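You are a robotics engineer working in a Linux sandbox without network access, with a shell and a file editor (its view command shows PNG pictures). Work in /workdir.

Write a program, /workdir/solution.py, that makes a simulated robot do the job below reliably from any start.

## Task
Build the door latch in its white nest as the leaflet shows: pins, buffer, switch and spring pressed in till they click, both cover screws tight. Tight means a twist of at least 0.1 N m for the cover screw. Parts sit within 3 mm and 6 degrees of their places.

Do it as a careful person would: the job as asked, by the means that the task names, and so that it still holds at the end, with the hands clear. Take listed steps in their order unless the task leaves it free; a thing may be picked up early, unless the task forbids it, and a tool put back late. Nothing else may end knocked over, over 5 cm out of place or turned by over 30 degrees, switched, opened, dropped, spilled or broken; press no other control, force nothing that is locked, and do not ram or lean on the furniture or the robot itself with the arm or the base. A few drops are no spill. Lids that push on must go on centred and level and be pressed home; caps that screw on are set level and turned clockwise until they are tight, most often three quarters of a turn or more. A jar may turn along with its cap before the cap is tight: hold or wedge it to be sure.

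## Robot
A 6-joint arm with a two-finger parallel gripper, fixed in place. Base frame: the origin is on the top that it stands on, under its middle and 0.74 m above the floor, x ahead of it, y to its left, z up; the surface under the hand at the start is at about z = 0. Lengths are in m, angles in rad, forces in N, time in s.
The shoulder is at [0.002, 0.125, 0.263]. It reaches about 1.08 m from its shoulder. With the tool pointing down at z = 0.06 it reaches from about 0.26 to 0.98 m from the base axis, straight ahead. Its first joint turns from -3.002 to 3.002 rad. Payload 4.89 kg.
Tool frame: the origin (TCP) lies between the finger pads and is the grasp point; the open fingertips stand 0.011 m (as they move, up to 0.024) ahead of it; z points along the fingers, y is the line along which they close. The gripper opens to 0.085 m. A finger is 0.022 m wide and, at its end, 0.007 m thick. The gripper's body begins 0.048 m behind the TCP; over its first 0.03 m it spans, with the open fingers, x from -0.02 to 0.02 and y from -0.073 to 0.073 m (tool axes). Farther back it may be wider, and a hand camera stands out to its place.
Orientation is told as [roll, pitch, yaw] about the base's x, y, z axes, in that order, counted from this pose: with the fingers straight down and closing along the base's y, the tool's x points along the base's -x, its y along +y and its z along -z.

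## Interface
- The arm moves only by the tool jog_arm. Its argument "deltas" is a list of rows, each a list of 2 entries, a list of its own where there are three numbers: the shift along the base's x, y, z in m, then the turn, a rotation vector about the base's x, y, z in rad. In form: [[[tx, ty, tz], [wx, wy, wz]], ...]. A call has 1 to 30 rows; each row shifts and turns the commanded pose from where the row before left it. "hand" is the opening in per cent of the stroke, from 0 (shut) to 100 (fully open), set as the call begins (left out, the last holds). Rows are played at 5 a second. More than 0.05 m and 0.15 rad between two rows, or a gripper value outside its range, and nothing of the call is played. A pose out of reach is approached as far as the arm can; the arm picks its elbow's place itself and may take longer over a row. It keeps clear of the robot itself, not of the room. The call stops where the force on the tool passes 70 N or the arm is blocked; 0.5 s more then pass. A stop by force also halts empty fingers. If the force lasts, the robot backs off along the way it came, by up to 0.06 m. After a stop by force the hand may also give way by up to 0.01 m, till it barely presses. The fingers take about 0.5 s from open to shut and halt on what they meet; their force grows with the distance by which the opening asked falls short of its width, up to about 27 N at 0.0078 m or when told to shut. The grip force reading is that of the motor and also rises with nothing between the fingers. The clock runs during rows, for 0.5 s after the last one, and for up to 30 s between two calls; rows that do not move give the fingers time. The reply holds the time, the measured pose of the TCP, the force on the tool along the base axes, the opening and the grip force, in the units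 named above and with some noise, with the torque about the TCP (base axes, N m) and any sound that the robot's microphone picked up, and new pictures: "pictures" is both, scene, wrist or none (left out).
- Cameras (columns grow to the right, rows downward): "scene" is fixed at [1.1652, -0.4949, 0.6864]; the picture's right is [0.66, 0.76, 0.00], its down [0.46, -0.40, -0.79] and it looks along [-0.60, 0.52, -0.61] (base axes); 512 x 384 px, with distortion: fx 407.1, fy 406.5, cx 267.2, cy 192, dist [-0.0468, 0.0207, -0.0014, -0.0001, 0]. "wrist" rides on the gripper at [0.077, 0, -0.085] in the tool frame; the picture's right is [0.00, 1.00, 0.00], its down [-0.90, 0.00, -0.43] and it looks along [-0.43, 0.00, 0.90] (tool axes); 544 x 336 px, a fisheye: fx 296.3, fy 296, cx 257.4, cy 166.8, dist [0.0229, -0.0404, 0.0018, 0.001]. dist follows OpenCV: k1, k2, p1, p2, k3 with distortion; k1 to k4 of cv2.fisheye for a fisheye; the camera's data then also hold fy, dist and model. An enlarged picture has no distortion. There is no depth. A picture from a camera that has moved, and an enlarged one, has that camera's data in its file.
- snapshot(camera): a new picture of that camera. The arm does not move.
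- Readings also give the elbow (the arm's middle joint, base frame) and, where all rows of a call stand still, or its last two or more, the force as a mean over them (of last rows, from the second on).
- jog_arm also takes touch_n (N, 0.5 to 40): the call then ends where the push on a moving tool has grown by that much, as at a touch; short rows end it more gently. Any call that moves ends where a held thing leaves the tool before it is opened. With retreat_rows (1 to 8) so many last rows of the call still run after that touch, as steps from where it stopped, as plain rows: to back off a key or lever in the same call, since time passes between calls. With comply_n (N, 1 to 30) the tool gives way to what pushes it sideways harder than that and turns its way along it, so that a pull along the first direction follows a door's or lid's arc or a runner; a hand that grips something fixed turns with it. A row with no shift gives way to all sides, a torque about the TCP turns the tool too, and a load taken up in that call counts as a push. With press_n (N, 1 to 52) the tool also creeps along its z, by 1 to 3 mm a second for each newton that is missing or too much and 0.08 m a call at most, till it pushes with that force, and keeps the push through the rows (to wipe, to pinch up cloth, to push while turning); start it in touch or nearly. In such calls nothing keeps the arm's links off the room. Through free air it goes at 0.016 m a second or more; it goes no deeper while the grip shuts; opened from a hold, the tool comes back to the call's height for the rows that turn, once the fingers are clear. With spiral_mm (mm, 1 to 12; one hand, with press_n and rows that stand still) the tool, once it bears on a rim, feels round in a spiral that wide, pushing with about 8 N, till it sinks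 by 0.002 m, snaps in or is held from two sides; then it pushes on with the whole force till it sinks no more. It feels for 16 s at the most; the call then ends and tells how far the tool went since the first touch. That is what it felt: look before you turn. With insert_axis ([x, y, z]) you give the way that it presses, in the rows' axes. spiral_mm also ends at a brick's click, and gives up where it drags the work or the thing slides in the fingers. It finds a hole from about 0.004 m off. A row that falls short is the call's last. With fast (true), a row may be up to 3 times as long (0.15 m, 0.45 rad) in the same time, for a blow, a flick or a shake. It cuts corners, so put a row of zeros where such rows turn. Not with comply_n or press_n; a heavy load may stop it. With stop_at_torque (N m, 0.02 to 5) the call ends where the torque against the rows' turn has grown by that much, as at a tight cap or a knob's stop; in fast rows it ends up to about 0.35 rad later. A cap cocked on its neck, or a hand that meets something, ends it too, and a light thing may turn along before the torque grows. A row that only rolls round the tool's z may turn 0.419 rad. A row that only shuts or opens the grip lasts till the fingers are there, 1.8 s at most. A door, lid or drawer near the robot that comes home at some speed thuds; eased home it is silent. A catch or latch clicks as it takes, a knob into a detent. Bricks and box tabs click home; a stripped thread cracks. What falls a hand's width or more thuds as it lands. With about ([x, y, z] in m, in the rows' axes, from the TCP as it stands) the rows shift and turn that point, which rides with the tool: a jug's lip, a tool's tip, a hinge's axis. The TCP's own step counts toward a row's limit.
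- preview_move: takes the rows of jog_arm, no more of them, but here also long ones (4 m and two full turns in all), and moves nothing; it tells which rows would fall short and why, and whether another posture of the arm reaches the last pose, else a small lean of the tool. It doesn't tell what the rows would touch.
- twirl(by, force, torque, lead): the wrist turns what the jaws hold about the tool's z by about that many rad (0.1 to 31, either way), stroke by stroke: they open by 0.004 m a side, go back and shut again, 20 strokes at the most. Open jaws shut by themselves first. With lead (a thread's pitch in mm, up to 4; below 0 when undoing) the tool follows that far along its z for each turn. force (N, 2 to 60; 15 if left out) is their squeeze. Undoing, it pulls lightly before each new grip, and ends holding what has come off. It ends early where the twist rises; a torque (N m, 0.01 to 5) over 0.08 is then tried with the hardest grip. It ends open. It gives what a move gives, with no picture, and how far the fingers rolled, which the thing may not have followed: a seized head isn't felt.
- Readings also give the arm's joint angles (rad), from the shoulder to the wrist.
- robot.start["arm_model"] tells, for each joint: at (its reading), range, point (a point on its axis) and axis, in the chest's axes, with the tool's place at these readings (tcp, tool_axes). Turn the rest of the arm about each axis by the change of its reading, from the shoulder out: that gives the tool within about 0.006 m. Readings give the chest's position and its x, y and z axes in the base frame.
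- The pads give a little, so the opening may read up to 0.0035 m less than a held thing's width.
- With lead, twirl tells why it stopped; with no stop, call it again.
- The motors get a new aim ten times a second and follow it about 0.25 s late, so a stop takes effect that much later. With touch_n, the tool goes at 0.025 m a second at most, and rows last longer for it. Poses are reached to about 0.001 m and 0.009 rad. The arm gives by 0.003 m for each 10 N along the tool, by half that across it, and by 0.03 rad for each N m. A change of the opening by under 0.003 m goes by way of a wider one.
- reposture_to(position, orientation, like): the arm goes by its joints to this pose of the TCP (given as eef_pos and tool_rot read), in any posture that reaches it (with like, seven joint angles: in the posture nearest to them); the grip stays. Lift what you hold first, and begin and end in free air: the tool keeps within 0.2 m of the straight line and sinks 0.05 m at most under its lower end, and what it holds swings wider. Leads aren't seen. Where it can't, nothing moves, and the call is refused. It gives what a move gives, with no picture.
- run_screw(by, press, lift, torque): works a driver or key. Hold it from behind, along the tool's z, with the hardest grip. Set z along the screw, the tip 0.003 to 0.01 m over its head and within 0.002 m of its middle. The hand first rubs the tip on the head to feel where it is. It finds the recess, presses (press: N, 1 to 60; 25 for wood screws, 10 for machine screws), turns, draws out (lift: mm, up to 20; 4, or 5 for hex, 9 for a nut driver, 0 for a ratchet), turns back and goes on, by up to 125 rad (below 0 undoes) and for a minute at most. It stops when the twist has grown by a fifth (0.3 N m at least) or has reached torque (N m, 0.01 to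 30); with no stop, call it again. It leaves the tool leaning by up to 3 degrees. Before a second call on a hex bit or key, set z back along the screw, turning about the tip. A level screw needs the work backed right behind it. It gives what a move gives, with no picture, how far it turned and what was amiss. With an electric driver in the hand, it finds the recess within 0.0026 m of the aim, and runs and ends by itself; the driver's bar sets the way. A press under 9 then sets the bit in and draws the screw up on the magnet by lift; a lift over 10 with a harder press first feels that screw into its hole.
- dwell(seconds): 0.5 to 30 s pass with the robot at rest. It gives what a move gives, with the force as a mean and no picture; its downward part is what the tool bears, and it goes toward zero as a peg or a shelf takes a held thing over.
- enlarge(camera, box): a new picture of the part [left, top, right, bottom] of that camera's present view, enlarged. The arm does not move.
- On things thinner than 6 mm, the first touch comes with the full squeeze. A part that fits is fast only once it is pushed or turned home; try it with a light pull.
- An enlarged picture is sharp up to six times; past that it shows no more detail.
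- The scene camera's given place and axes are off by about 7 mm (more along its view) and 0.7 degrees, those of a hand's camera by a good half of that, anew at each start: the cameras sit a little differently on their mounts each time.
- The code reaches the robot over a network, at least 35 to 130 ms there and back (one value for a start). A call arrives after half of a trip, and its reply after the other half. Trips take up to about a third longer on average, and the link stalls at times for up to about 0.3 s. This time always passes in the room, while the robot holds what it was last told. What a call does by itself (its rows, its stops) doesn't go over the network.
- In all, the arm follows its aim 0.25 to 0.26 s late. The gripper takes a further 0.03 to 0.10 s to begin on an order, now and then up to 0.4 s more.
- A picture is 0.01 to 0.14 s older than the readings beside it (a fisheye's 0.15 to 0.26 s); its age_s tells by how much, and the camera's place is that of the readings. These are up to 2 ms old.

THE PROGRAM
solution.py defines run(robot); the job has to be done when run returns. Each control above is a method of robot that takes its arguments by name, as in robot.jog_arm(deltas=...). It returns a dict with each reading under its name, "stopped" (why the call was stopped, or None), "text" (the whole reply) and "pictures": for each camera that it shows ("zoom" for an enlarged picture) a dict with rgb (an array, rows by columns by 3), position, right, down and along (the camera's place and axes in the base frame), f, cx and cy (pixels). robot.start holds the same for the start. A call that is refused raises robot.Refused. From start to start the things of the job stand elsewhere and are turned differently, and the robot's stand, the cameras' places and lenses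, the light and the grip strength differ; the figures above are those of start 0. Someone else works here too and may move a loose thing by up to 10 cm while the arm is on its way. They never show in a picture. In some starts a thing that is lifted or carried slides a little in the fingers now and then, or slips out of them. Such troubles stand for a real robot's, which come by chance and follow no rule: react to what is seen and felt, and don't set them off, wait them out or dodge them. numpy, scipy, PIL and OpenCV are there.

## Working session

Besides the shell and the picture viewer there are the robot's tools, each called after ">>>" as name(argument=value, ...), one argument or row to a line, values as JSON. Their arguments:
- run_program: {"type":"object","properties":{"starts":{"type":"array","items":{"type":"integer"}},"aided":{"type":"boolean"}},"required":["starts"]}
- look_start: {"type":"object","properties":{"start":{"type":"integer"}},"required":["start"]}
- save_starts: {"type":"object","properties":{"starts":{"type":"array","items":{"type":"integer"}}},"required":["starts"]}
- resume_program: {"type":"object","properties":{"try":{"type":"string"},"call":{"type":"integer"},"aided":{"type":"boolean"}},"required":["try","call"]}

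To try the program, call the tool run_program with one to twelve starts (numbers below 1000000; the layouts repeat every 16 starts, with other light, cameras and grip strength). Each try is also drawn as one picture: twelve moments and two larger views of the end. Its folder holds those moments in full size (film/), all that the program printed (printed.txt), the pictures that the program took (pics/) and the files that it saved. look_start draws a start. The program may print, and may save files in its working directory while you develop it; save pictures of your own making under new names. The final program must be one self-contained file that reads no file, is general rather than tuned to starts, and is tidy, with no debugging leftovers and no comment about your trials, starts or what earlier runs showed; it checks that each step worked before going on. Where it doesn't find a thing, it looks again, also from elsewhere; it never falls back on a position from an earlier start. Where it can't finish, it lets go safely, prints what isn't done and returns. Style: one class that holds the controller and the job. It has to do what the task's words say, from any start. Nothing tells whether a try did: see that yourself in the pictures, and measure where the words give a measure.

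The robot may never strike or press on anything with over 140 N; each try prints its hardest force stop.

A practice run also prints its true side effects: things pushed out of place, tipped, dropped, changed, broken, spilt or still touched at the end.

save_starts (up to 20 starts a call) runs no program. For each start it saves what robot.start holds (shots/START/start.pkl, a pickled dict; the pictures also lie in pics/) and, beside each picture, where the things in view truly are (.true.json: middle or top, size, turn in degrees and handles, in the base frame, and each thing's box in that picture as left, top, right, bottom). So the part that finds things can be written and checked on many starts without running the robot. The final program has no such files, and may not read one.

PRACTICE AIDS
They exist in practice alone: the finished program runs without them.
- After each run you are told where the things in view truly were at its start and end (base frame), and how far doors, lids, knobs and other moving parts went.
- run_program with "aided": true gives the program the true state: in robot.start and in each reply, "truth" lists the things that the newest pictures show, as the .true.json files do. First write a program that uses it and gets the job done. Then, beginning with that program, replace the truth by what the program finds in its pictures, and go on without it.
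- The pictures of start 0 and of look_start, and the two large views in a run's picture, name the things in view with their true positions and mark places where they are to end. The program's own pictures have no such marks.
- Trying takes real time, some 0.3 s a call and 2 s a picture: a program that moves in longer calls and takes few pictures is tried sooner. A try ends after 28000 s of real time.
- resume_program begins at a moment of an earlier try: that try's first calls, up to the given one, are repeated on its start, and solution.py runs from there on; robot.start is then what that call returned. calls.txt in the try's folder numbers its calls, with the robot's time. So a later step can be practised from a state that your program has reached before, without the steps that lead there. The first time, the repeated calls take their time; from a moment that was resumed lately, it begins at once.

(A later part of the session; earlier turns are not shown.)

View /workdir/runs/045_start121/film.png

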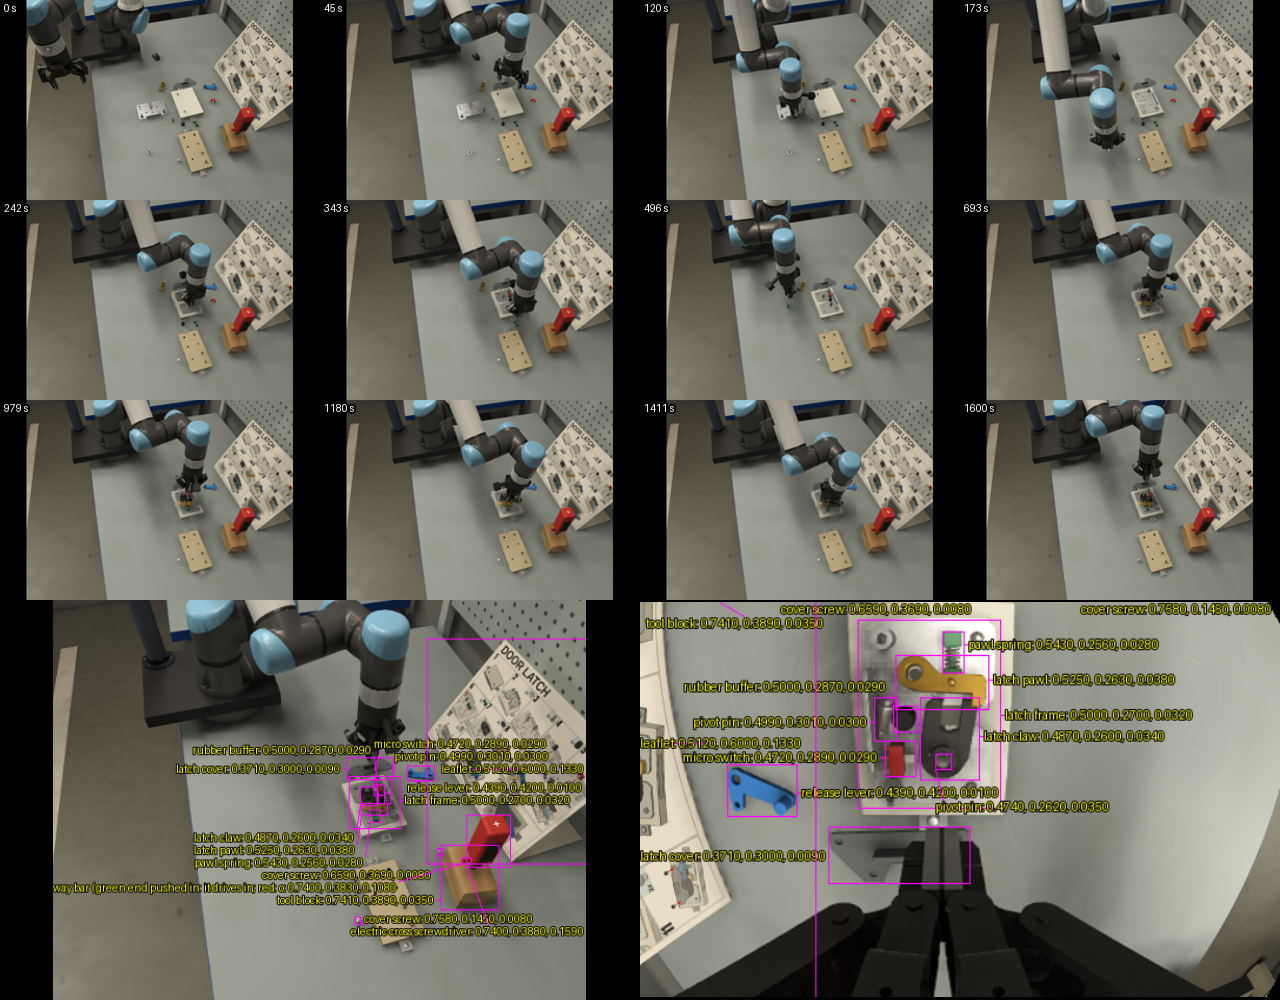

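```bash
cd /workdir; sed -n 1,420p src/ctrl.py
```

```text
from parts import *

STILL, DOWN = [[0, 0, 0], [0, 0, 0]], [0, 0, -1]
WHOLE_TABLE = [(x * side, 125 * side - 15) for side in (1, -1) for x in (-330, -110, 110, 330)]
TIGHT = 0.22
LOW_THINGS = 58
CERTAIN = 0.62
PATIENCE = 900  # seconds that one step of the leaflet may take
MARGINS = {"leaflet": 9, "tool": 6, "stand": 5, "tray": 1.5, "nest": 0.8}


def middle_of(thing):
    return apply(thing.where, thing.shape.middle)


class Unfinished(Exception):
    """A step that could not be done."""


class Slipped(Exception):
    """The fingers have lost what they held, above the place given."""


class LatchBuilder:
    """Drives the arm and builds the latch."""

    def __init__(self, robot):
        self.robot = robot
        self.shapes = kit_shapes()
        self.rests = {kind: resting_poses(self.shapes[kind]) for kind in GRIPS}
        self.clicks, self.clicked = 0, False
        self.lost, self.failures, self.misses, self.deadline = None, [], [], np.inf
        self.note(robot.start)
        self.measure_arm(robot.start)
        self.hand_picture = make_view(robot.start["pictures"]["wrist"])
        self.given_mount = inv(self.tool) @ self.hand_picture.cam
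        self.mount = self.given_mount.copy()
        self.opening = STROKE
        self.grey = None
        self.fixed = {"stand": self.thing("stand", np.eye(4))}
        self.loose, self.built, self.held = [], [], None

    def thing(self, kind, where, agreement=1.0):
        return Bag(kind=kind, shape=self.shapes[kind], where=where, agreement=agreement, sure=False)

    def known(self):
        return [*self.fixed.values(), *self.built, *self.loose]

    # ----- readings and kinematics -----

    def note(self, reply):
        """Takes the readings of a reply over."""
        self.reply = reply
        self.tool = pose(np.array(reply["eef_pos"]) * 1000)
        self.tool[:3, :3] = Rotation.from_euler("xyz", reply["tool_rot"]).as_matrix() @ FINGERS_DOWN[:3, :3]
        self.force = np.array(reply["ft_force"], float)
        self.width = reply["width"] * 1000
        heard = reply.get("heard", "")
        clicks = heard.count("snap") + heard.count("click")
        self.clicks += clicks - heard.count("pop")
        self.clicked |= clicks > 0

    def measure_arm(self, start):
        """The lengths of the arm's links, from its model."""
        model = start["arm_model"]
        points = np.array(model["point"]) * 1000 + np.array(start["chest position"]) * 1000
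        tcp = (np.array(model["tcp"]) + start["chest position"]) * 1000
        side, out, down = np.array(model["axis"][1]), -np.array(model["axis"][5]), np.array(model["axis"][6])

        def across(v):
            return np.linalg.norm(v - (v @ side) * side)

        self.arm = Bag(foot=points[0], offset=(points[6] - points[0]) @ side, upper=across(points[3] - points[1]),
                       fore=across(points[4] - points[3]), wrist=(points[6] - points[4]) @ out,
                       hand=(tcp - points[4]) @ down)

    def posture(self, tool):
        """The arm, elbow up, with its tool at this pose; None where it does not reach.

        `reach` and `play` tell in mm how far the arm's stretch and its other joints are from their limits;
        `links` are the arm's pieces as (end, end, radius)."""
        arm = self.arm
        wrist = tool[:3, 3] - arm.hand * tool[:3, 2]
        radius = np.linalg.norm((wrist - arm.foot)[:2])
        if radius < arm.offset + 20:
            return None
        swing = heading(wrist - arm.foot) - np.arcsin(arm.offset / radius)
        out, side = np.array([np.cos(swing), np.sin(swing), 0]), np.array([-np.sin(swing), np.cos(swing), 0])
        link = unit(np.cross(tool[:3, 2], side))
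        knuckle = wrist - arm.wrist * link
        r, h = (knuckle - arm.foot) @ out, knuckle[2] - arm.foot[2]
        span = np.hypot(r, h)
        if not (r > 0 and 100 < span < arm.upper + arm.fore):
            return None
        rise = np.arctan2(h, r) + np.arccos((arm.upper ** 2 + span ** 2 - arm.fore ** 2) / (2 * arm.upper * span))
        upper, shift = arm.upper * (np.cos(rise) * out + np.sin(rise) * UP), arm.offset * side
        roll = np.arctan2(np.cross(-link, tool[:3, 0]) @ tool[:3, 2], -link @ tool[:3, 0])
        links = ((wrist, knuckle, 58), (knuckle, knuckle - shift, 58), (knuckle - shift, arm.foot + upper, 72),
                 (arm.foot + shift + upper, arm.foot + shift + 0.4 * upper, 72))
        to_pole = min(line_gap(POLE, a * (1, 1, 0), b * (1, 1, 0)) - thickness for a, b, thickness in links[1:3])
        reach = min(span - 160, arm.upper + arm.fore - 3 - span, upper @ out + 260, to_pole)
        play = 60 * min(3.03 - abs(roll), 0.98 - abs(tool[:3, 2] @ side), swing + 2.1)
        return Bag(roll=roll, span=span, links=links, reach=reach, play=play, to_pole=to_pole)

    # ----- keeping clear -----

    def obstacles(self, without=None, near=None):
        """Points (x, y, z, margin) on all known things: many of them near a place, and fewer all over."""
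        clouds = []
        for thing in self.known():
            if thing is not without:
                cloud = apply(thing.where, thing.shape.cloud)
                clouds.append(np.column_stack([cloud, np.full(len(cloud), MARGINS.get(thing.kind, 0.0))]))
        points = np.vstack(clouds)
        rough = points[(points[:, 2] > LOW_THINGS) | (np.arange(len(points)) % 7 == 0)]
        fine = rough if near is None else points[np.linalg.norm(points[:, :2] - near[:2], axis=1) < 60]
        return Bag(fine=fine, rough=rough[rough[:, 2] > 8], tall=rough[rough[:, 2] > LOW_THINGS][::3])

    def clearance(self, tool, boxes, obstacles, least=-99.0, reserve=5.0):
        """How far the hand and arm stay from the table and the obstacles; it stops looking below `least`."""
        arm = self.posture(tool)
        if arm is None or min(arm.reach, arm.play) < reserve:
            return -99.0
        up = tool[2, :3]
        gap = min(tool[2, 3] + np.minimum(up * low, up * high)[[0, 2]].sum() - abs(up[1]) * high[1] - 1.5 * margin
                  for low, high, margin in boxes)
        for points, group in ((obstacles.fine, boxes[:2]), (obstacles.rough, boxes[2:])):
            if gap < least:
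                return gap
            local = points.copy()
            local[:, :3] = (points[:, :3] - tool[:3, 3]) @ tool[:3, :3]
            local[:, 1] = np.abs(local[:, 1])
            local = local[(local[:, 1] < 100) & (np.abs(local[:, 0]) < 130)]
            gap = min([gap] + [box_gap(local, low, high) - margin for low, high, margin in group])
        if gap < least:
            return gap
        return min([gap] + [min(line_gap(obstacles.tall, a, b), min(a[2], b[2]) - LOW_THINGS) - radius
                            for a, b, radius in arm.links])

    def hazard(self, tool, boxes, obstacles, least=0.4):
        """What speaks against a pose of the tool; infinite where it is out of reach or too near to something."""
        gap = self.clearance(tool, boxes, obstacles, least)
        if gap < least:
            return np.inf
        arm = self.posture(tool)
        return (4 * np.exp(-gap / 1.2) + 3 * angle_between(tool[:3, 2], -UP) + 0.1 * abs(arm.roll)
                + 2 * max(abs(arm.roll) - 2.5, 0) + max(arm.span - 785, 185 - arm.span, 0) / 20)

    # ----- moving -----

    def jog(self, goals, settle=0, **options):
        """Plays a list of tool poses, each within one row's limits of the one before; False if it was stopped."""
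        rows, last = [], self.tool
        for goal in goals:
            rows.append([((goal[:3, 3] - last[:3, 3]) / 1000).tolist(), rotvec(goal @ inv(last)).tolist()])
            last = goal
        rows += [STILL] * settle
        for first in range(0, len(rows), 30):
            self.note(self.robot.jog_arm(deltas=rows[first:first + 30], hand=self.opening / STROKE * 100, **options))
            if self.held and self.width < 1.5:
                under, self.held = (self.tool @ self.held.where)[:3, 3] * (1, 1, 0), None
                raise Slipped(under)
            if self.reply["stopped"] or "out of reach" in self.reply["text"]:
                return False
        return True

    @staticmethod
    def line(start, goal, step=48.0):
        """Poses along the straight way from start to goal."""
        shift, turn = goal[:3, 3] - start[:3, 3], rotvec(goal @ inv(start))
        count = int(np.ceil(max(np.linalg.norm(shift) / step, np.linalg.norm(turn) / 0.145, 1)))
        return [shifted(turned(start, turn * k / count, start[:3, 3]), shift * k / count) for k in range(1, count + 1)]

    def arc(self, start, goal):
        """Poses from start to goal that swing round the robot's foot and keep the wrist within its range."""
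        foot = self.arm.foot * (1, 1, 0)
        ends = []
        for tool in (start, goal):
            state = self.posture(tool)
            roll = state.roll if state else self.reply["joint angles"][-1]
            azimuth = heading(tool[:3, 3] - foot)
            local = flat(0, 0, 0, -azimuth) @ shifted(tool, -foot) @ flat(0, 0, 0, -roll)
            ends.append((azimuth, roll, local))
        (a0, r0, l0), (a1, r1, l1) = ends
        shift, turn = l1[:3, 3] - l0[:3, 3], rotvec(l1 @ inv(l0))
        for count in itertools.count(max(1, int(abs(r1 - r0 - a1 + a0) / 0.2))):
            goals = [shifted(flat(0, 0, 0, a0 + (a1 - a0) * s) @ shifted(turned(l0, turn * s, l0[:3, 3]), shift * s)
                             @ flat(0, 0, 0, r0 + (r1 - r0) * s), foot) for s in np.linspace(0, 1, count + 1)]
            if all(len(self.line(a, b)) == 1 for a, b in zip(goals, goals[1:])):
                return goals[1:]

    def raised(self, tool, height):
        """The pose lifted to at least this height, and drawn into the arm's reach."""
        tool = shifted(tool, (0, 0, max(height - tool[2, 3], 0)))
        outward = (tool[:3, 3] - self.arm.foot) * (1, 1, 0)
        step = unit(outward) * (10 if np.linalg.norm(outward) < 450 else -10)
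        for _ in range(25):
            arm = self.posture(tool)
            if arm and arm.reach > 4:
                break
            tool = shifted(tool, np.cross(UP, 5 * unit(outward)) if arm and arm.to_pole <= 4 else step)
        return tool

    def room(self, tool, obstacles, least=-99.0, reserve=0.0):
        """The clearance of the hand as it is now, and of what it holds."""
        openings = sorted((self.width, self.width if self.held else self.opening))
        gap = self.clearance(tool, hand_boxes(*openings), obstacles, least, reserve)
        if self.held and gap >= least:
            where, hull = tool @ self.held.where, self.held.shape.hull
            local = np.column_stack([apply(inv(where), obstacles.rough[:, :3]), obstacles.rough[:, 3]])
            gap = min(gap, lowest(self.held.shape, where), box_gap(local, hull.min(0), hull.max(0)))
        return gap

    def route(self, goal):
        """The lowest way to a pose that keeps clear of everything, the more so away from its ends; or None."""
        obstacles = self.obstacles()
        ends = [(end, self.room(end, obstacles) - 1) for end in (self.tool, goal)]

        def clear(tool, slope):
            wanted = np.clip(min(gap + slope * remoteness(tool, end) for end, gap in ends), 0.3, 14)
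            return remoteness(tool, self.tool) < 12 or self.room(tool, obstacles, wanted) >= wanted

        for slope, height in itertools.product((0.08, 0), (0, 80, 100, 150, 220, 290, 360)):
            first, last = self.raised(self.tool, height), self.raised(goal, height)
            corners = [self.tool, first, first, *(self.raised(tool, 0) for tool in self.arc(first, last)), last, goal]
            path = [tool for a, b in zip(corners, corners[1:]) for tool in self.line(a, b)]
            if all(clear(between, slope) for a, b in zip([self.tool] + path, path) for between in self.line(a, b, 20)):
                return path
        return None

    def travel(self, goal):
        """Goes to a pose through free air; False if there is no way, or if it was stopped and has gone back."""
        start, path = self.tool, self.route(goal)
        if path and not self.jog(path, settle=2):
            path = [start] + path
            last = int(np.argmin([remoteness(self.tool, passed) for passed in path]))
            back = path[:max(last, 1)][::-1]
            self.jog(self.line(self.tool, back[0]) + back[1:], settle=2)
            return False
        return bool(path)

    def move(self, goal, tolerance=0.7):
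        """Goes straight to a pose till the fingertips, or what they hold, are within the tolerance on each axis."""
        point = self.held.where[:3, 3] if self.held else (0, 0, tip_reach(self.opening))
        for _ in range(14):
            error = np.abs(apply(goal, point) - apply(self.tool, point))
            if np.all(error < tolerance) and np.linalg.norm(rotvec(goal @ inv(self.tool))) < 0.02:
                break
            if not self.jog(self.line(self.tool, goal, 5), 2, touch_n=6):
                return False
        return True

    def feel(self, goal, force, step=2.5):
        """Goes gently towards a pose till it meets a force; True if it met none."""
        return self.jog(self.line(self.tool, goal, step), 2, touch_n=force)

    def press(self, force, rows=5, **options):
        self.jog([], rows, press_n=force, insert_axis=DOWN, **options)

    def rise(self, height=40):
        self.jog(self.line(self.tool, self.raised(shifted(self.tool, height * UP), 0), 12), settle=2)

    def set_opening(self, opening):
        self.opening = float(np.clip(opening, 0, STROKE))
        self.jog([], settle=3)

    # ----- looking -----

    def look(self, points, margin=8.0):
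        """An enlarged picture of the hand camera that holds these points."""
        self.hand_picture.cam = self.tool @ self.mount
        uv = project(self.hand_picture, np.array(points))
        pad = margin * pixels_per_mm(self.hand_picture, np.mean(points, 0))
        h, w = self.hand_picture.rgb.shape[:2]
        half = np.clip(np.ptp(uv, axis=0).max() / 2 + pad, 40, h / 2 - 1)
        centre = np.clip((uv.min(0) + uv.max(0)) / 2, half, (w - 1 - half, h - 1 - half))
        box = np.round(np.r_[centre - half, centre + half]).astype(int).tolist()
        view = make_view(self.robot.enlarge(camera="wrist", box=box)["pictures"]["zoom"])
        view.tool = view.cam @ inv(self.given_mount)
        view.tool[:3, 3] = self.tool[:3, 3]
        view.cam = view.tool @ self.mount
        view.tone = None if self.grey is None else tones(view, self.grey)
        opening = self.held.width if self.held else self.width
        finger = flat(0, opening / 2, tip_reach(opening)) @ LEAFLET_UP
        view.screens = [(self.shapes["finger"], view.tool @ side @ finger) for side in spun(np.eye(4), 2)]
        return view

    def aim(self, target, distance, azimuth, tilt, rise=0.1, aside=0.0):
        """The tool's pose from which the camera sees a point `tilt` off the vertical, `rise` above its middle."""
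        along = self.mount[:3, 2]
        squint = np.arctan2(-along[0], along[2]) - rise
        tool = flat(0, 0, 0, azimuth) @ pose(turn=(0, squint - tilt, 0)) @ FINGERS_DOWN
        ray = np.array([np.cos(azimuth) * np.sin(tilt), np.sin(azimuth) * np.sin(tilt), -np.cos(tilt)])
        return shifted(tool, np.asarray(target) - distance * ray - apply(tool, self.mount[:3, 3]) + aside * tool[:3, 1])

    def go_to_see(self, target, distance, tilts=(0.35, 0.1, 0.6, 0.85), azimuth=None, avoid=(), **aiming):
        """Brings the camera to where it has a free view of a point, from another side than the views to avoid."""
        obstacles = self.obstacles()
        outward = heading(target - self.arm.foot)
        options = []
        for rank, tilt in enumerate(tilts):
            for side in outward + np.radians(np.arange(-180, 180, 20)):
                tool = self.aim(target, distance, side, tilt, **aiming)
                eye = apply(tool, self.mount[:3, 3])
                if self.room(tool, obstacles, 15, 5) < 15:
                    continue
                arm = self.posture(tool)
                cost = rank + max(arm.span - 770, 260 - arm.span, 0) / 30 + 0.3 * abs(arm.roll)
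                cost += 0 if azimuth is None else 2 * abs(wrap(side - azimuth))
                cost += 20 * sum(max(0.55 - angle_between(eye - target, view.cam[:3, 3] - target), 0) for view in avoid)
                cost += 10 * (line_gap(obstacles.rough, eye, target + 45 * unit(eye - target)) < 10)
                options.append((cost, tool))
        return any(self.travel(tool) for _, tool in sorted(options, key=first_of)[:6])

    # ----- finding the fixed things -----

    def maps(self, views, hue):
        return [(view, likeness(tones(view, table_colour([view]) if view.tool is None else self.grey), hue))
                for view in views]

    def find_nest(self):
        """Finds the nest in the scene camera's picture, and then from above."""
        scene = make_view(self.robot.start["pictures"]["scene"])
        for _ in range(3):
            rough = locate(self.maps([scene], None), patch(70, 47, NEST_TOP), rim(98, 75, NEST_TOP), self.arm.foot,
                           1100, 8, np.radians(np.arange(0, 180, 7.5)))[1][:3, 3]
            self.jog(self.line(self.tool, self.raised(self.tool, 340)))
            if self.go_to_see(rough, 440, (0.05, 0.25, 0.45), rise=0.2):
                view = self.look([rough], 130)
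                found = [fit(self.shapes["nest"], where, [view], (3, 3, 8, 1e-4, 1e-4, 0.1), (4, 3, 2, 1.5, 1))
                         for _, where in match(self.shapes["nest"], spun(np.eye(4), 120), [view], rough, 70, 1.5)[:6]]
                best = max(found, key=agreement_of)
                if best.agreement > 0.5:
                    self.fixed["nest"] = self.thing("nest", shifted(best.where, (0, 0, -best.where[2, 3])))
                    return scene, view
            scene = make_view(self.robot.snapshot(camera="scene")["pictures"]["scene"])
        raise Unfinished("the nest was not found")

    def overview(self, spots):
        """Pictures from high above of these places in the nest's frame."""
        views = []
        for spot in spots:
            centre = apply(self.fixed["nest"].where, (*spot, 0))
            if np.linalg.norm((centre - self.arm.foot)[:2]) > 110 and self.go_to_see(
                    centre, 450, (0.05, 0.2, 0.35, 0.5, 0.65), rise=0.2):
                views.append(self.look([centre], 160))
        return views

    def find_furniture(self, views):
        """Finds the leaflet, the tray and the screwdriver in its block, all of which the arm must spare."""
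        nest, close = self.fixed["nest"].where, [view for view in views if view.tool is not None]

        def sheet(half, foot):
            return np.array([(x, z * 135 / 265 - 96.5, z) for z in range(40, 250, 40) for x in (-half, half)]
                            + [(x, foot * 135 / 265 - 96.5, max(foot, 0)) for x in np.linspace(-half, half, 14)])

        found = {}
        paper = [(view, cv2.morphologyEx(white, cv2.MORPH_CLOSE, np.ones((int(view.f[0] / 15),) * 2, np.uint8)))
                 for view, white in self.maps(views, None)]
        score, where = locate(paper, sheet(203, 8), sheet(222, -24), nest[:3, 3], 600, 5, np.radians(range(0, 360, 2)))
        found["leaflet"] = score, [where @ LEAFLET_UP]
        score, where = locate(self.maps(close, HUES["tray"]), patch(78, 38, TRAY_TOP), rim(92, 52, TRAY_TOP),
                              nest[:3, 3], 500, 4, np.radians(np.arange(0, 180, 5)))
        found["tray"] = score, [where, where @ flat(0, 0, 0, np.pi)]
        score, where = locate(self.maps(views, HUES["tool"]), np.vstack([patch(15, 15, z) for z in (130, 170, 210)]),
                              rim(34, 34, 170), nest[:3, 3], 600, 5, [0])
        where = locate(self.maps(close, HUES["block"]), rim(46, 29, 69), rim(62, 44, 70), where[:3, 3], 25, 2.5,
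                       np.radians(np.arange(0, 180, 4)))[1]
        found["tool"] = score, [where]
        for kind, (score, poses) in found.items():
            if score > 0.2:
                fits = [fit(self.shapes[kind], where, close, (9, 9, 1e-3, 1e-5, 1e-5, 0.06), (12, 8, 6, 4, 3, 2, 1.5))
                        for where in poses]
                self.fixed[kind] = self.thing(kind, max(fits, key=agreement_of).where)

    def calibrate(self, views):
        """Looks at the nest from several sides and works out its pose and how the camera really sits."""
        nest = self.fixed["nest"]
        centre = apply(nest.where, (0, 0, NEST_TOP))
        outward, close = heading(centre - self.arm.foot), []
        for azimuth, aside, tilt in ((-1.5, 0, 0.35), (0, 95, 0.3), (0, -95, 0.3), (1.5, 0, 0.55)):
            if self.go_to_see(centre, 230, (tilt, 0.15), outward + azimuth, aside=aside):
                close.append(self.look(apply(nest.where, rim(78, 55, NEST_TOP)), 6))
        best, dice = None, np.random.default_rng(0)
        for attempt in range(24):
            guess = self.given_mount @ pose(dice.normal(0, 5, 3) * (attempt > 1))
            found = fit_with_camera(nest.shape, nest.where @ flat(0, 0, 0, np.pi * attempt), views + close, guess,
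                                    self.given_mount, (30, 30, 0.2, 1e-5, 1e-5, 0.3))
            best = max(best or found, found, key=agreement_of)
            if attempt > 2 and attempt % 2 and best.agreement > 0.8:
                break
        if len(close) < 3 or best.agreement < 0.6:
            raise Unfinished("the nest was not seen well enough")
        nest.where, self.mount = best.where, best.mount
        for view in views + close:
            self.remount(view)

    def remount(self, view):
        view.cam = view.tool @ self.mount

    # ----- finding the parts -----

    def mask(self, views, things, margin=3.5):
        """Takes these things and the fingers out of the pictures' free parts; of those to lie on, only the edges."""
        for view in views:
            taken = [silhouette(view, shape, where, 3) for shape, where in view.screens]
            for thing in things:
                if thing.kind in ("nest", "tray") or thing.kind in FACES and any(thing is t for t in self.built):
                    taken.append(drawn_edges(view, thing.shape, thing.where, margin, self.supports(thing)))
                else:
                    taken.append(silhouette(view, thing.shape, thing.where, margin - 0.5 + MARGINS.get(thing.kind, 0)))
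            view.free = 1 - np.any(taken, 0).astype(np.float32)

    def floors(self, centre, reach=5):
        """The heights of the surfaces that a thing near this point may lie on."""
        points = plan_grid(pose(centre), reach, reach, reach / 2).reshape(-1, 3)
        levels = np.zeros(len(points))
        for thing in [*self.fixed.values(), *self.built]:
            if thing.kind not in ("leaflet", "stand"):
                levels = np.maximum(levels, thing.where[2, 3] + top_of(thing.shape, apply(inv(thing.where), points)))
```

```bash
cd /workdir; sed -n 421,860p src/ctrl.py
```

```text
        heights, counts = np.unique(levels.round(1), return_counts=True)
        return heights[counts > 2] if counts.max() > 2 else heights[:1]

    def shown_at(self, view, pixel):
        """About where a small thing at this pixel is."""
        return on_plane(view, pixel, 10 + self.floors(on_plane(view, pixel, 25))[0])

    def colour_share(self, kind, views, where):
        """How well the colour at a pose suits a kind of part."""
        shares = []
        for view in views:
            tone = view.tone[silhouette(view, self.shapes[kind], where, 0)][None]
            if tone.size:
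                if kind in HUES:
                    shares.append(min(3 * likeness(tone, HUES[kind]).mean(), 1))
                else:
                    grey = np.interp(np.linalg.norm(tone[..., 1:], axis=2), (0.12, 0.22), (1, 0))
                    shade = {"buffer": (1, 0), "claw": (1, 0.7), "pin": (0.6, 1), "screw": (0.6, 1)}.get(kind, (1, 1))
                    shares.append((grey * np.interp(tone[..., 0], (-0.7, -0.4), shade)).mean())
        return np.mean(shares) if shares else 0.0

    def supports(self, without=None):
        """The things that a part can lie on, as (shape, pose)."""
        things = [thing for thing in self.fixed.values() if thing.kind in ("nest", "tray")] + self.built
        return [(thing.shape, thing.where) for thing in things if thing is not without]

    def on_nest(self, point):
        return bool(np.all(np.abs(apply(inv(self.fixed["nest"].where), point)[:2]) < (78, 55)))

    def seat(self, step):
        """The pose in which a step's part is to end; the lever's follows the pawl, whose peg it takes."""
        seat = self.fixed["nest"].where @ flat(0, 0, NEST_TOP) @ step.seat
        if step.kind == "lever":
            seat[:3, :3] = self.built[-1].where[:3, :3]
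        return seat

    def best_fit(self, kind, poses, views, slack=ON_TABLE):
        """The best of the fits that begin at these poses, as a thing."""
        shape, others = self.shapes[kind], self.supports()
        reaches = (3, 2.5) * (slack == LEANING) + (2, 1.5, 1, 0.7, 0.5)
        fits = [fit(shape, where, views, slack, reaches, others=others) for where in poses]
        for item in fits:
            buried = lowest(shape, item.where) < -2 or any(overlap(shape, item.where, *other) > 0.2 for other in others)
            buried |= kind in SMALL and any(inside(t.shape, apply(inv(t.where) @ item.where, (UP, 3.5 * UP))).any()
                                            for t in self.built)
            item.agreement *= (not buried) * min(1, item.length / (4 * shape.radius))
            item.evidence += 5 * (item.where[2, 2] > 0.95) - 200 * buried
        best = max(fits, key=evidence_of)
        thing = self.thing(kind, best.where, best.agreement * min(1, 0.4 + self.colour_share(kind, views, best.where)))
        thing.evidence = best.evidence
        close = any(np.linalg.norm((view.cam - best.where)[:3, 3]) < 300 for view in views)
        thing.sure = close and thing.agreement > 0.52
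        return thing

    def at_all_heights(self, kind, where, view):
        """The poses that look like this one from a camera, from the table up to the top of what is near."""
        shape = self.shapes[kind]
        middle = apply(where, shape.middle)
        top, ray = self.floors(middle, shape.radius + 5)[-1], view.cam[:3, 3] - middle
        heights = np.arange(0, 1.3 * top + 1, 5) - lowest(shape, where)
        return [shifted(where, height * ray / ray[2]) for height in heights]

    def likeliest(self, kind, poses, views):
        """The best fit of a part that lies level; near other things, where that fits badly, of one that leans."""
        thing = self.best_fit(kind, poses, views)
        raised = self.at_all_heights(kind, thing.where, views[0])
        if thing.agreement < 0.7 and len(raised) > 1 and len(views) > 1:
            leaning = self.best_fit(kind, raised + poses, views, LEANING)
            thing = leaning if leaning.agreement > thing.agreement + 0.1 else thing
        return thing

    def matches(self, kind, rests, views, centre):
        """Poses near a point in which a part that lies in one of these ways suits the pictures, the best first."""
        shape, poses = self.shapes[kind], []
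        step = max(float(np.clip(1.6 / pixels_per_mm(views[0], centre), 0.4, 0.8)), shape.radius / 28)
        for rest in rests:
            count = 1 if shape.round and abs(rest[2, 2]) > 0.99 else max(24, int(shape.radius))
            found = match(shape, spun(rest, count), views, centre, shape.radius * 0.8, step)
            poses += [(score * (1.2 if rest[2, 2] > 0.97 else 1), where) for score, where in found[:2]]
        return [where for _, where in sorted(poses, key=first_of, reverse=True)]

    def recognise(self, kind, views, centre):
        """The likeliest pose of a part near a point."""
        rests = [shifted(rest, floor * UP) for floor in self.floors(centre) for rest in self.rests[kind]]
        sockets = [where for where in self.sockets(kind) if np.linalg.norm(where[:2, 3] - centre[:2]) < 10]
        return self.likeliest(kind, self.matches(kind, rests, views, centre)[:6] + sockets, views)

    def reconsider(self, thing, views):
        """A part that fits badly, or its better fit in some other way in which it may have come to lean."""
        kind, shape, centre = thing.kind, thing.shape, middle_of(thing)
        certain = [other for other in self.loose if other.agreement > CERTAIN and other is not thing]
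        self.mask(views, [*self.fixed.values(), *self.built, *certain], 1.2)
        floors, poses = self.floors(centre), self.sockets(kind)
        for view, floor in itertools.product(views, {floors[0], floors[-1]}):
            rests = [shifted(rest, floor * UP) for rest in tumbled_poses(shape)]
            rough = [fit(shape, where, [view], LEANING, (3, 2, 1.5, 1))
                     for where in self.matches(kind, rests, [view], centre)[:40]]
            for item in sorted(rough, key=evidence_of, reverse=True)[:6]:
                poses += self.at_all_heights(kind, item.where, view)
        best = self.best_fit(kind, poses, views, LEANING)
        turns = [(roll, 0, 0) for roll in np.radians(range(0, 360, 30))] + [(0, np.pi, 0), (0, 0, np.pi)]
        for _ in range(2):
            poses = [best.where @ turned(np.eye(4), turn, shape.centre) for turn in turns]
            best = self.best_fit(kind, poses, views, LEANING)
        if best.agreement < 0.8:
            poses = [shaken(shape, start.where, views, shape.hull, self.supports()).where for start in (best, thing)]
            best = self.best_fit(kind, poses + [best.where], views, LEANING)
        best.sure &= best.agreement > CERTAIN or not shape.round
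        gain = 0.04 if remoteness(best.where, thing.where) > 25 else 0.1
        return best if best.agreement > thing.agreement + gain and best.sure >= thing.sure else thing

    def sockets(self, kind):
        """The poses in which a part can stand in a hole of the tray or, if it is due, on its own guide."""
        poses = [self.seat(step) for step in STEPS[len(self.built):][:1] if step.kind == kind]
        if "tray" in self.fixed and kind in SHANKS:
            radius, length = SHANKS[kind]
            holes = [(x, y, TRAY_TOP) for x, y, bore in TRAY_HOLES if bore > radius]
            holes += [(*p, BUSH_TOP) for p in BUSHES if kind == "screw"]
            poses += [self.fixed["tray"].where @ flat(x, y, top - length) for x, y, top in holes]
        return poses

    def covering(self, views, point, margin):
        """The views that show a point, and all within `margin` mm of it."""
        return [view for view in views
                if in_picture(view, project(view, point), margin * pixels_per_mm(view, point))
                and sample(view.open, project(view, point)[None, None])[0, 0] > 0.5]

    def update(self, views, wanted):
        """Brings the list of loose parts up to date with these pictures; the wanted kinds are sought all over them."""
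        self.mask(views, [thing for thing in self.fixed.values() if thing.kind not in ("nest", "tray")])
        for view in views:
            view.tone, view.open = tones(view, self.grey), view.free
        spots, kept, sought = [], [], {*wanted, *SMALL, *(thing.kind for thing in self.loose)}
        for thing in self.loose:
            middle = middle_of(thing)
            seeing = self.covering(views, middle, 0.6 * thing.shape.radius)
            if not seeing:
                kept.append(thing)
            elif thing.kind in SHANKS:
                spots.append((0.059, middle))
            elif thing.kind in FACES:
                kept += [t for t in [self.likeliest(thing.kind, [thing.where], seeing)] if t.agreement > 0.5]
        self.loose = kept
        missing = [step.kind for step in STEPS[len(self.built):]]
        for kind in missing:
            for spot, kinds in ((self.spot_large, FACES), (self.spot_coloured, (*HUES, "claw"))):
                if kind in kinds and kind in sought and all(thing.kind != kind for thing in self.loose):
                    self.mask(views, self.known())
                    spot(kind, views)
        self.mask(views, self.known())
        spots += [(strength, self.shown_at(view, pixel)) for view in views for strength, pixel in busy_spots(view)]
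        spots += [(0.05, where[:3, 3]) for where in self.sockets("screw")]
        thorough = any(kind in wanted for kind in SHANKS)
        spots = [(strength, centre) for strength, centre in spots
                 if thorough or strength > 0.055 and not self.on_nest(centre)]
        self.spot_grey(spots, [kind for kind in SHANKS if kind in missing], views)

    def spot_coloured(self, kind, views):
        """Looks for a part where the pictures have most of its colour, which for the claw is black."""
        spots, radius = [], self.shapes[kind].radius
        for view in views:
            scale = pixels_per_mm(view, on_plane(view, np.array(view.rgb.shape[1::-1]) / 2, 0))
            colour = (likeness(view.tone, HUES[kind]) * view.open if kind in HUES
                      else np.interp(view.tone[..., 0], (-0.8, -0.3), (1, 0)) * view.free)
            fine, coarse = (cv2.GaussianBlur(colour.astype(np.float32), (0, 0), share * radius * scale)
                            for share in (0.2, 0.8))
            _, peak, _, pixel = cv2.minMaxLoc(fine - coarse)
            if peak > 0.16:
                spots.append((peak, self.shown_at(view, pixel)))
        for _, centre in sorted(spots, key=first_of, reverse=True)[:3]:
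            seeing = self.covering(views, centre, 5)
            thing = seeing and self.recognise(kind, seeing, centre)
            if thing and thing.agreement > 0.3:
                self.loose.append(thing)
                return

    def spot_large(self, kind, views):
        """Looks for a large part, right side up, all over the pictures: on the table and at the height of the frame."""
        shape, found = self.shapes[kind], []
        for view, floor in itertools.product(views, (0, NEST_TOP + PLATE) if self.built else (0,)):
            centre = on_plane(view, np.array(view.rgb.shape[1::-1]) / 2, floor)
            span = 0.6 * len(view.rgb) / pixels_per_mm(view, centre)
            poses = spun(flat(0, 0, floor), int(shape.radius * 1.4))
            score, where = match(shape, poses, [view], centre, span, 1.8, floor + FACES[kind])[0]
            if floor < self.floors(apply(where, shape.middle), shape.radius)[-1] + 12:
                found.append((score, where))
        fits = [self.likeliest(kind, [where], seeing) for _, where in sorted(found, key=first_of, reverse=True)[:4]
                for seeing in [self.covering(views, apply(where, shape.middle), 0)] if seeing]
        self.loose += sorted((thing for thing in fits if thing.agreement > 0.45), key=agreement_of, reverse=True)[:1]

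    def spot_grey(self, spots, kinds, views):
        """Tries these kinds of part at each (strength, place); a strong spot is kept even if they fit it badly."""
        tried = []
        for strength, centre in sorted(spots, key=first_of, reverse=True):
            seeing = self.covering(views, centre, 5)
            if not seeing or len(tried) > 30 or any(np.linalg.norm((centre - other)[:2]) < 5 for other in tried):
                continue
            if any(np.linalg.norm((apply(thing.where, thing.shape.cloud) - centre)[:, :2], axis=1).min() < 4
                   for thing in self.loose):
                continue
            tried.append(centre)
            found = [self.recognise(kind, seeing, centre) for kind in kinds
                     if self.colour_share(kind, seeing, flat(*centre[:2])) > 0.3]
            found = [thing for thing in found if thing.sure or thing.agreement > (0.3 if strength > 0.06 else 0.6)]
            if found:
                thing = max(found, key=evidence_of)
                if all(overlap(thing.shape, thing.where, other.shape, other.where) < 0.1 for other in self.loose):
                    self.loose.append(thing)

    def survey(self):
        """Finds the nest, the furniture and the parts."""
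        scene, top = self.find_nest()
        views = [top] + self.overview(WHOLE_TABLE)
        self.grey = table_colour(views)
        self.find_furniture(views + [scene])
        self.calibrate([top])
        for view in views:
            self.remount(view)
        self.find_furniture(views + [scene])
        self.find_block()
        self.update(views, GRIPS)

    def search(self, kind, near, effort):
        """Looks for a part that has gone: round the place where it was, on the nest, then ever farther out."""
        views = []
        if effort < 2:
            centre = apply(self.fixed["nest"].where, (0, 0, NEST_TOP)) if effort else near
            for distance, margin in ((260, 100), (260, 100)) if effort else ((440, 160), (290, 115)):
                if self.go_to_see(centre, distance, (0.2, 0.05, 0.4, 0.65), avoid=views, rise=0.15):
                    views.append(self.look([centre], margin))
        else:
            xs, ys = (range(-330, 331, 220), (110, -140)) if effort < 4 else (range(-440, 441, 220), (190, -30, -250))
            views = self.overview([(x * (-1) ** row, y) for row, y in enumerate(ys) for x in xs])
        self.update(views, [kind])
        if views and effort < 2 and kind in FACES and all(thing.kind != kind for thing in self.loose):
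            self.mask(views, [thing for thing in self.known() if thing.agreement > CERTAIN or thing.kind not in SHANKS])
            self.suspect(kind, busiest_place(views, centre, 120, self.shapes[kind].radius))

    def suspect(self, kind, centre):
        """Notes a part of this kind at a place where there is something that has not been made out."""
        self.loose.append(self.thing(kind, pose(centre - self.shapes[kind].middle), 0))

    def examine(self, guess, kind, doubt, earlier):
        """Looks closely, from other sides than before, at what may be a part of this kind; gives it, or None.

        A fit that agrees less than `doubt` is thought over."""
        centre, radius, views = middle_of(guess), guess.shape.radius, []
        plain = kind in FACES and 0.65 < guess.agreement <= 1 and self.floors(centre, radius)[-1] == 0
        for _ in range(1 if plain else 2):
            if self.go_to_see(centre, 175 + radius, avoid=views + earlier):
                views.append(self.look([centre], radius + (20 if 0 < guess.agreement <= 1 else 35)))
        earlier[:] = views
        self.loose = [thing for thing in self.loose if views or thing is not guess]
        self.update(views, [kind])

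        def here():
            return [thing for thing in self.loose if np.linalg.norm((middle_of(thing) - centre)[:2]) < 15]

        if kind in SHANKS:
            vague = all(thing.kind != kind and thing.agreement < CERTAIN for thing in here()) and (
                here() or guess.agreement > 1)
        else:
            vague = all(thing.kind != kind for thing in self.loose)
        if vague and self.colour_share(kind, views, guess.where) > 0.5:
            self.suspect(kind, middle_of(here()[0]) if kind in SHANKS and here() else centre)
        for thing in here():
            if thing.kind == kind and thing.agreement < doubt:
                vars(thing).update(vars(self.reconsider(thing, views)))
            if thing.kind == kind and thing.sure and self.missed(thing) < 6:
                self.loose = [other for other in self.loose if other is thing or not self.phantom(other, thing)]
                return thing
        refuted = [thing for thing in here() if thing.kind == kind or not thing.sure]
        self.loose = [thing for thing in self.loose if not any(thing is other for other in refuted)]
        return None

    def phantom(self, thing, part):
        """Whether a doubtful small thing is explained by a part that has been made out, or by the latch."""
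        gap = np.linalg.norm((apply(part.where, part.shape.cloud) - middle_of(thing))[:, :2], axis=1).min()
        return thing.kind in SHANKS and thing.agreement < CERTAIN and (gap < 4 or self.on_nest(middle_of(thing)))

    def missed(self, part):
        """How often the fingers have failed to get hold of a part where it lies."""
        return sum(np.linalg.norm(middle_of(part) - place) < 6 for place in self.misses)

    def find(self, kind, doubt):
        """A loose part of this kind, seen from close by; one that lies on the nest comes first."""
        effort, near, earlier, refuted = 0, None, [], []
        if self.lost is not None:
            self.loose.append(self.thing(kind, self.lost, 3))
            self.lost = None

        def promise(thing):
            return thing.agreement + thing.sure + 0.3 * (thing.kind == kind) + 1.5 * self.on_nest(middle_of(thing))

        def worth_a_look(thing):
            looks = sum(np.linalg.norm((middle_of(thing) - place)[:2]) < 10 for place in refuted)
            return looks < 2 and (thing.kind == kind or {kind, thing.kind} == {"pin", "screw"} and not thing.sure)

        while len(refuted) < 24 and self.reply["clock"] < self.deadline:
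            options = list(filter(worth_a_look, self.loose))
            if options:
                guess = max(options, key=promise)
                part = self.examine(guess, kind, doubt, earlier)
                if part:
                    return part
                refuted.append(middle_of(guess))
                near = middle_of(guess) if guess.kind == kind and (near is None or guess.agreement > 0.55) else near
            else:
                effort = max(effort, near is None)
                if effort == 5:
                    break
                self.search(kind, near, effort)
                effort += 1
        raise Unfinished(f"no {kind} was found that could be gripped")

    # ----- taking and carrying -----

    def plan(self, part, targets, options, short=0.0):
        """The best of these holds with which the part can be picked up and brought to one of the target poses.

        Where the fingers have no room there, they may stop `short` above it.  For a part that is hard to get at,
        they may go into the margin round its neighbours."""
        spins = spun(np.eye(4), 24 if part.shape.round else 1)
        own = np.column_stack([part.shape.cloud, np.zeros(len(part.shape.cloud))])
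        best, rooms, margin = Bag(cost=np.inf), {}, 0.4 - 0.4 * min(self.missed(part), 4)

        def hazard(tool, boxes, least=0.4):
            key = tuple((apply(tool, (0, 0, 15))[:2] / 25).round())
            if key not in rooms:
                rooms[key] = self.obstacles(part, np.array(key) * 25)
            failed = sum(remoteness(tool, bad) < 30 for bad in self.failures)
            return self.hazard(tool, boxes, rooms[key], least) + 3 * failed

        for hold in options:
            if hold.cost > best.cost - 1:
                break
            tools = [tool for tool in (part.where @ spin @ hold.tool for spin in spins)
                     if tool[2, 2] < -0.3 and abs(tool[2, 1]) < 0.45]
            if not tools:
                continue
            local = np.column_stack([apply(inv(hold.tool), own[:, :3]), own[:, 3]])
            local[:, 1] = np.abs(local[:, 1])
            boxes = hand_boxes(hold.width + 2, hold.width + 6)
            if any(box_gap(local, low, high + 0.6 * UP) < 0.6 for low, high, _ in boxes):
                continue
            picks = [(hazard(tool, hand_boxes(hold.width, hold.width + spare), margin) + more, spare, tool)
                     for tool in tools for spare, more in ((9, 0), (5, 0.6))]
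            cost, spare, pick = min(picks, key=first_of)
            if hold.cost + cost < best.cost:
                boxes = hand_boxes(hold.width, hold.width + hold.spare)
                places = [(hazard(shifted(target, height * UP) @ hold.tool, boxes) + 1.5 * (height > 0), target)
                          for target in targets for height in {0, short}]
                more, target = min(places, key=first_of)
                cost += hold.cost + more
                if cost < best.cost:
                    best = Bag(cost=cost, hold=hold, pick=pick, opening=hold.width + spare, target=target)
        return best if best.cost < np.inf else None

    def pick(self, part, plan):
        """Takes a last look at the part, grips it and lifts it; True if it is in the hand."""
        self.opening = plan.opening
        self.failures.append(plan.pick)
        self.misses.append(middle_of(part))
        back = unit(UP - plan.pick[2, 1] * plan.pick[:3, 1])
        if not self.travel(self.raised(shifted(plan.pick, 42 * back), 0)):
            return False
        view = self.look(apply(part.where, part.shape.hull))
        seen = self.best_fit(part.kind, [part.where], [view], (1, 1, *ON_TABLE[2:]))
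        if seen.agreement < 0.45:
            return False
        grasp = seen.where @ inv(part.where) @ plan.pick
        if part.shape.round and abs(part.where[2, 2]) > 0.99:
            grasp = shifted(plan.pick, (seen.where - part.where)[:3, 3])
        if not (self.move(shifted(grasp, 28 * back), 2) and self.close_on(part.kind, grasp, plan.hold)):
            self.jog(self.line(self.tool, self.raised(shifted(self.tool, 40 * back), 0), 12), settle=2)
            return False
        self.failures.pop()
        self.misses.pop()
        self.loose = [thing for thing in self.loose if thing is not part]
        self.rise(36)
        return True

    def close_on(self, kind, grasp, hold):
        """Lowers the open fingers round a thing and shuts them; True if they hold something of the right width."""
        opening = self.opening
        if not (self.feel(grasp, 4, 5) and self.move(grasp, (0.6, 0.6, 0.45))):
            if (self.tool - grasp)[2, 3] > 1.3:
                return False
            self.jog([shifted(self.tool, 1.5 * UP)], settle=2)
        if hold.width > 5:
            self.set_opening(hold.width - 1.5)
        self.set_opening(0)
        if self.width < 2 or abs(self.width - hold.width) > hold.slack:
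            self.set_opening(opening)
            return False
        miss = (inv(self.tool) @ grasp)[:3, 3] * (1, 0, 1)
        self.held = Bag(kind=kind, shape=self.shapes[kind], where=shifted(inv(hold.tool), miss), width=hold.width,
                        spare=hold.spare, origin=grasp @ inv(hold.tool), meant=inv(hold.tool))
        return True

    def look_at_hold(self, gauged=False):
        """Finds how the thing sits in the fingers, in which it may have swung or, unless just `gauged`, slid.

        A picture hardly shows the depth of a small thing, so each trial slides it one way only, and is doubted."""
        held = self.held
        shape, large = held.shape, held.kind not in SMALL
        view = self.look(apply(self.tool @ held.where, shape.points), 10)
        pads, swings = (0, 0, tip_reach(held.width) - 5), np.array((0, -1, 1, -2, 2)) * min(0.14, 5 / shape.radius)
        down = np.arctan2(-self.tool[2, 0], -self.tool[2, 2])
        slides = [(0.1, np.pi / 2, 0)]
        if not gauged:
            slides += [(0.1, down, length) for length in (0, 3, -3, 6, 9, 12)]
            slides += [(0.25, down + np.pi / 2, length) for length in (3, -3, 6, -6, 9, -9)]
        best = Bag(score=-1, agreement=0)
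        for (doubt, way, length), swing in [((0, np.pi / 2, 0), 0), *itertools.product(slides, swings)]:
            axes = pose(turn=(0, way, 0))
            guess = shifted(turned(held.where, (0, swing, 0), pads), length * axes[:3, 2])
            slack = (1.5 if large and length else 0.17, 0.5, 1.5, 0.015, 0.04, 0.015)
            found = fit(shape, view.tool @ guess, [view], slack, (2,) * bool(doubt) + REACHES[1:], view.tool @ axes)
            across = np.linalg.norm(np.cross(axes[:3, 2], unit(self.mount[:3, 3] - pads)))
            found.score = found.agreement - doubt * (0.4 if large else max(1, 0.5 / (across + 0.01)))
            best = max(best, found, key=lambda item: item.score)
            if best.agreement > 0.85:
                break
        if best.agreement < 0.55 and held.kind in FACES:
            drooping = shaken(shape, view.tool @ held.where, [view], [apply(inv(held.where), pads)])
            best = max(best, drooping, key=agreement_of)
        if best.agreement > 0.4:
            held.where = inv(view.tool) @ best.where
        return best.agreement

    def carrying(self, target, height):
        """The tool's pose that holds the thing this high over its target."""
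        return shifted(target, height * UP) @ inv(self.held.where)

    def height_over(self, target):
        return (self.tool @ self.held.where)[2, 3] - target[2, 3]

    def lean(self):
        return angle_between((self.tool @ self.held.where)[:3, 2], UP)
```

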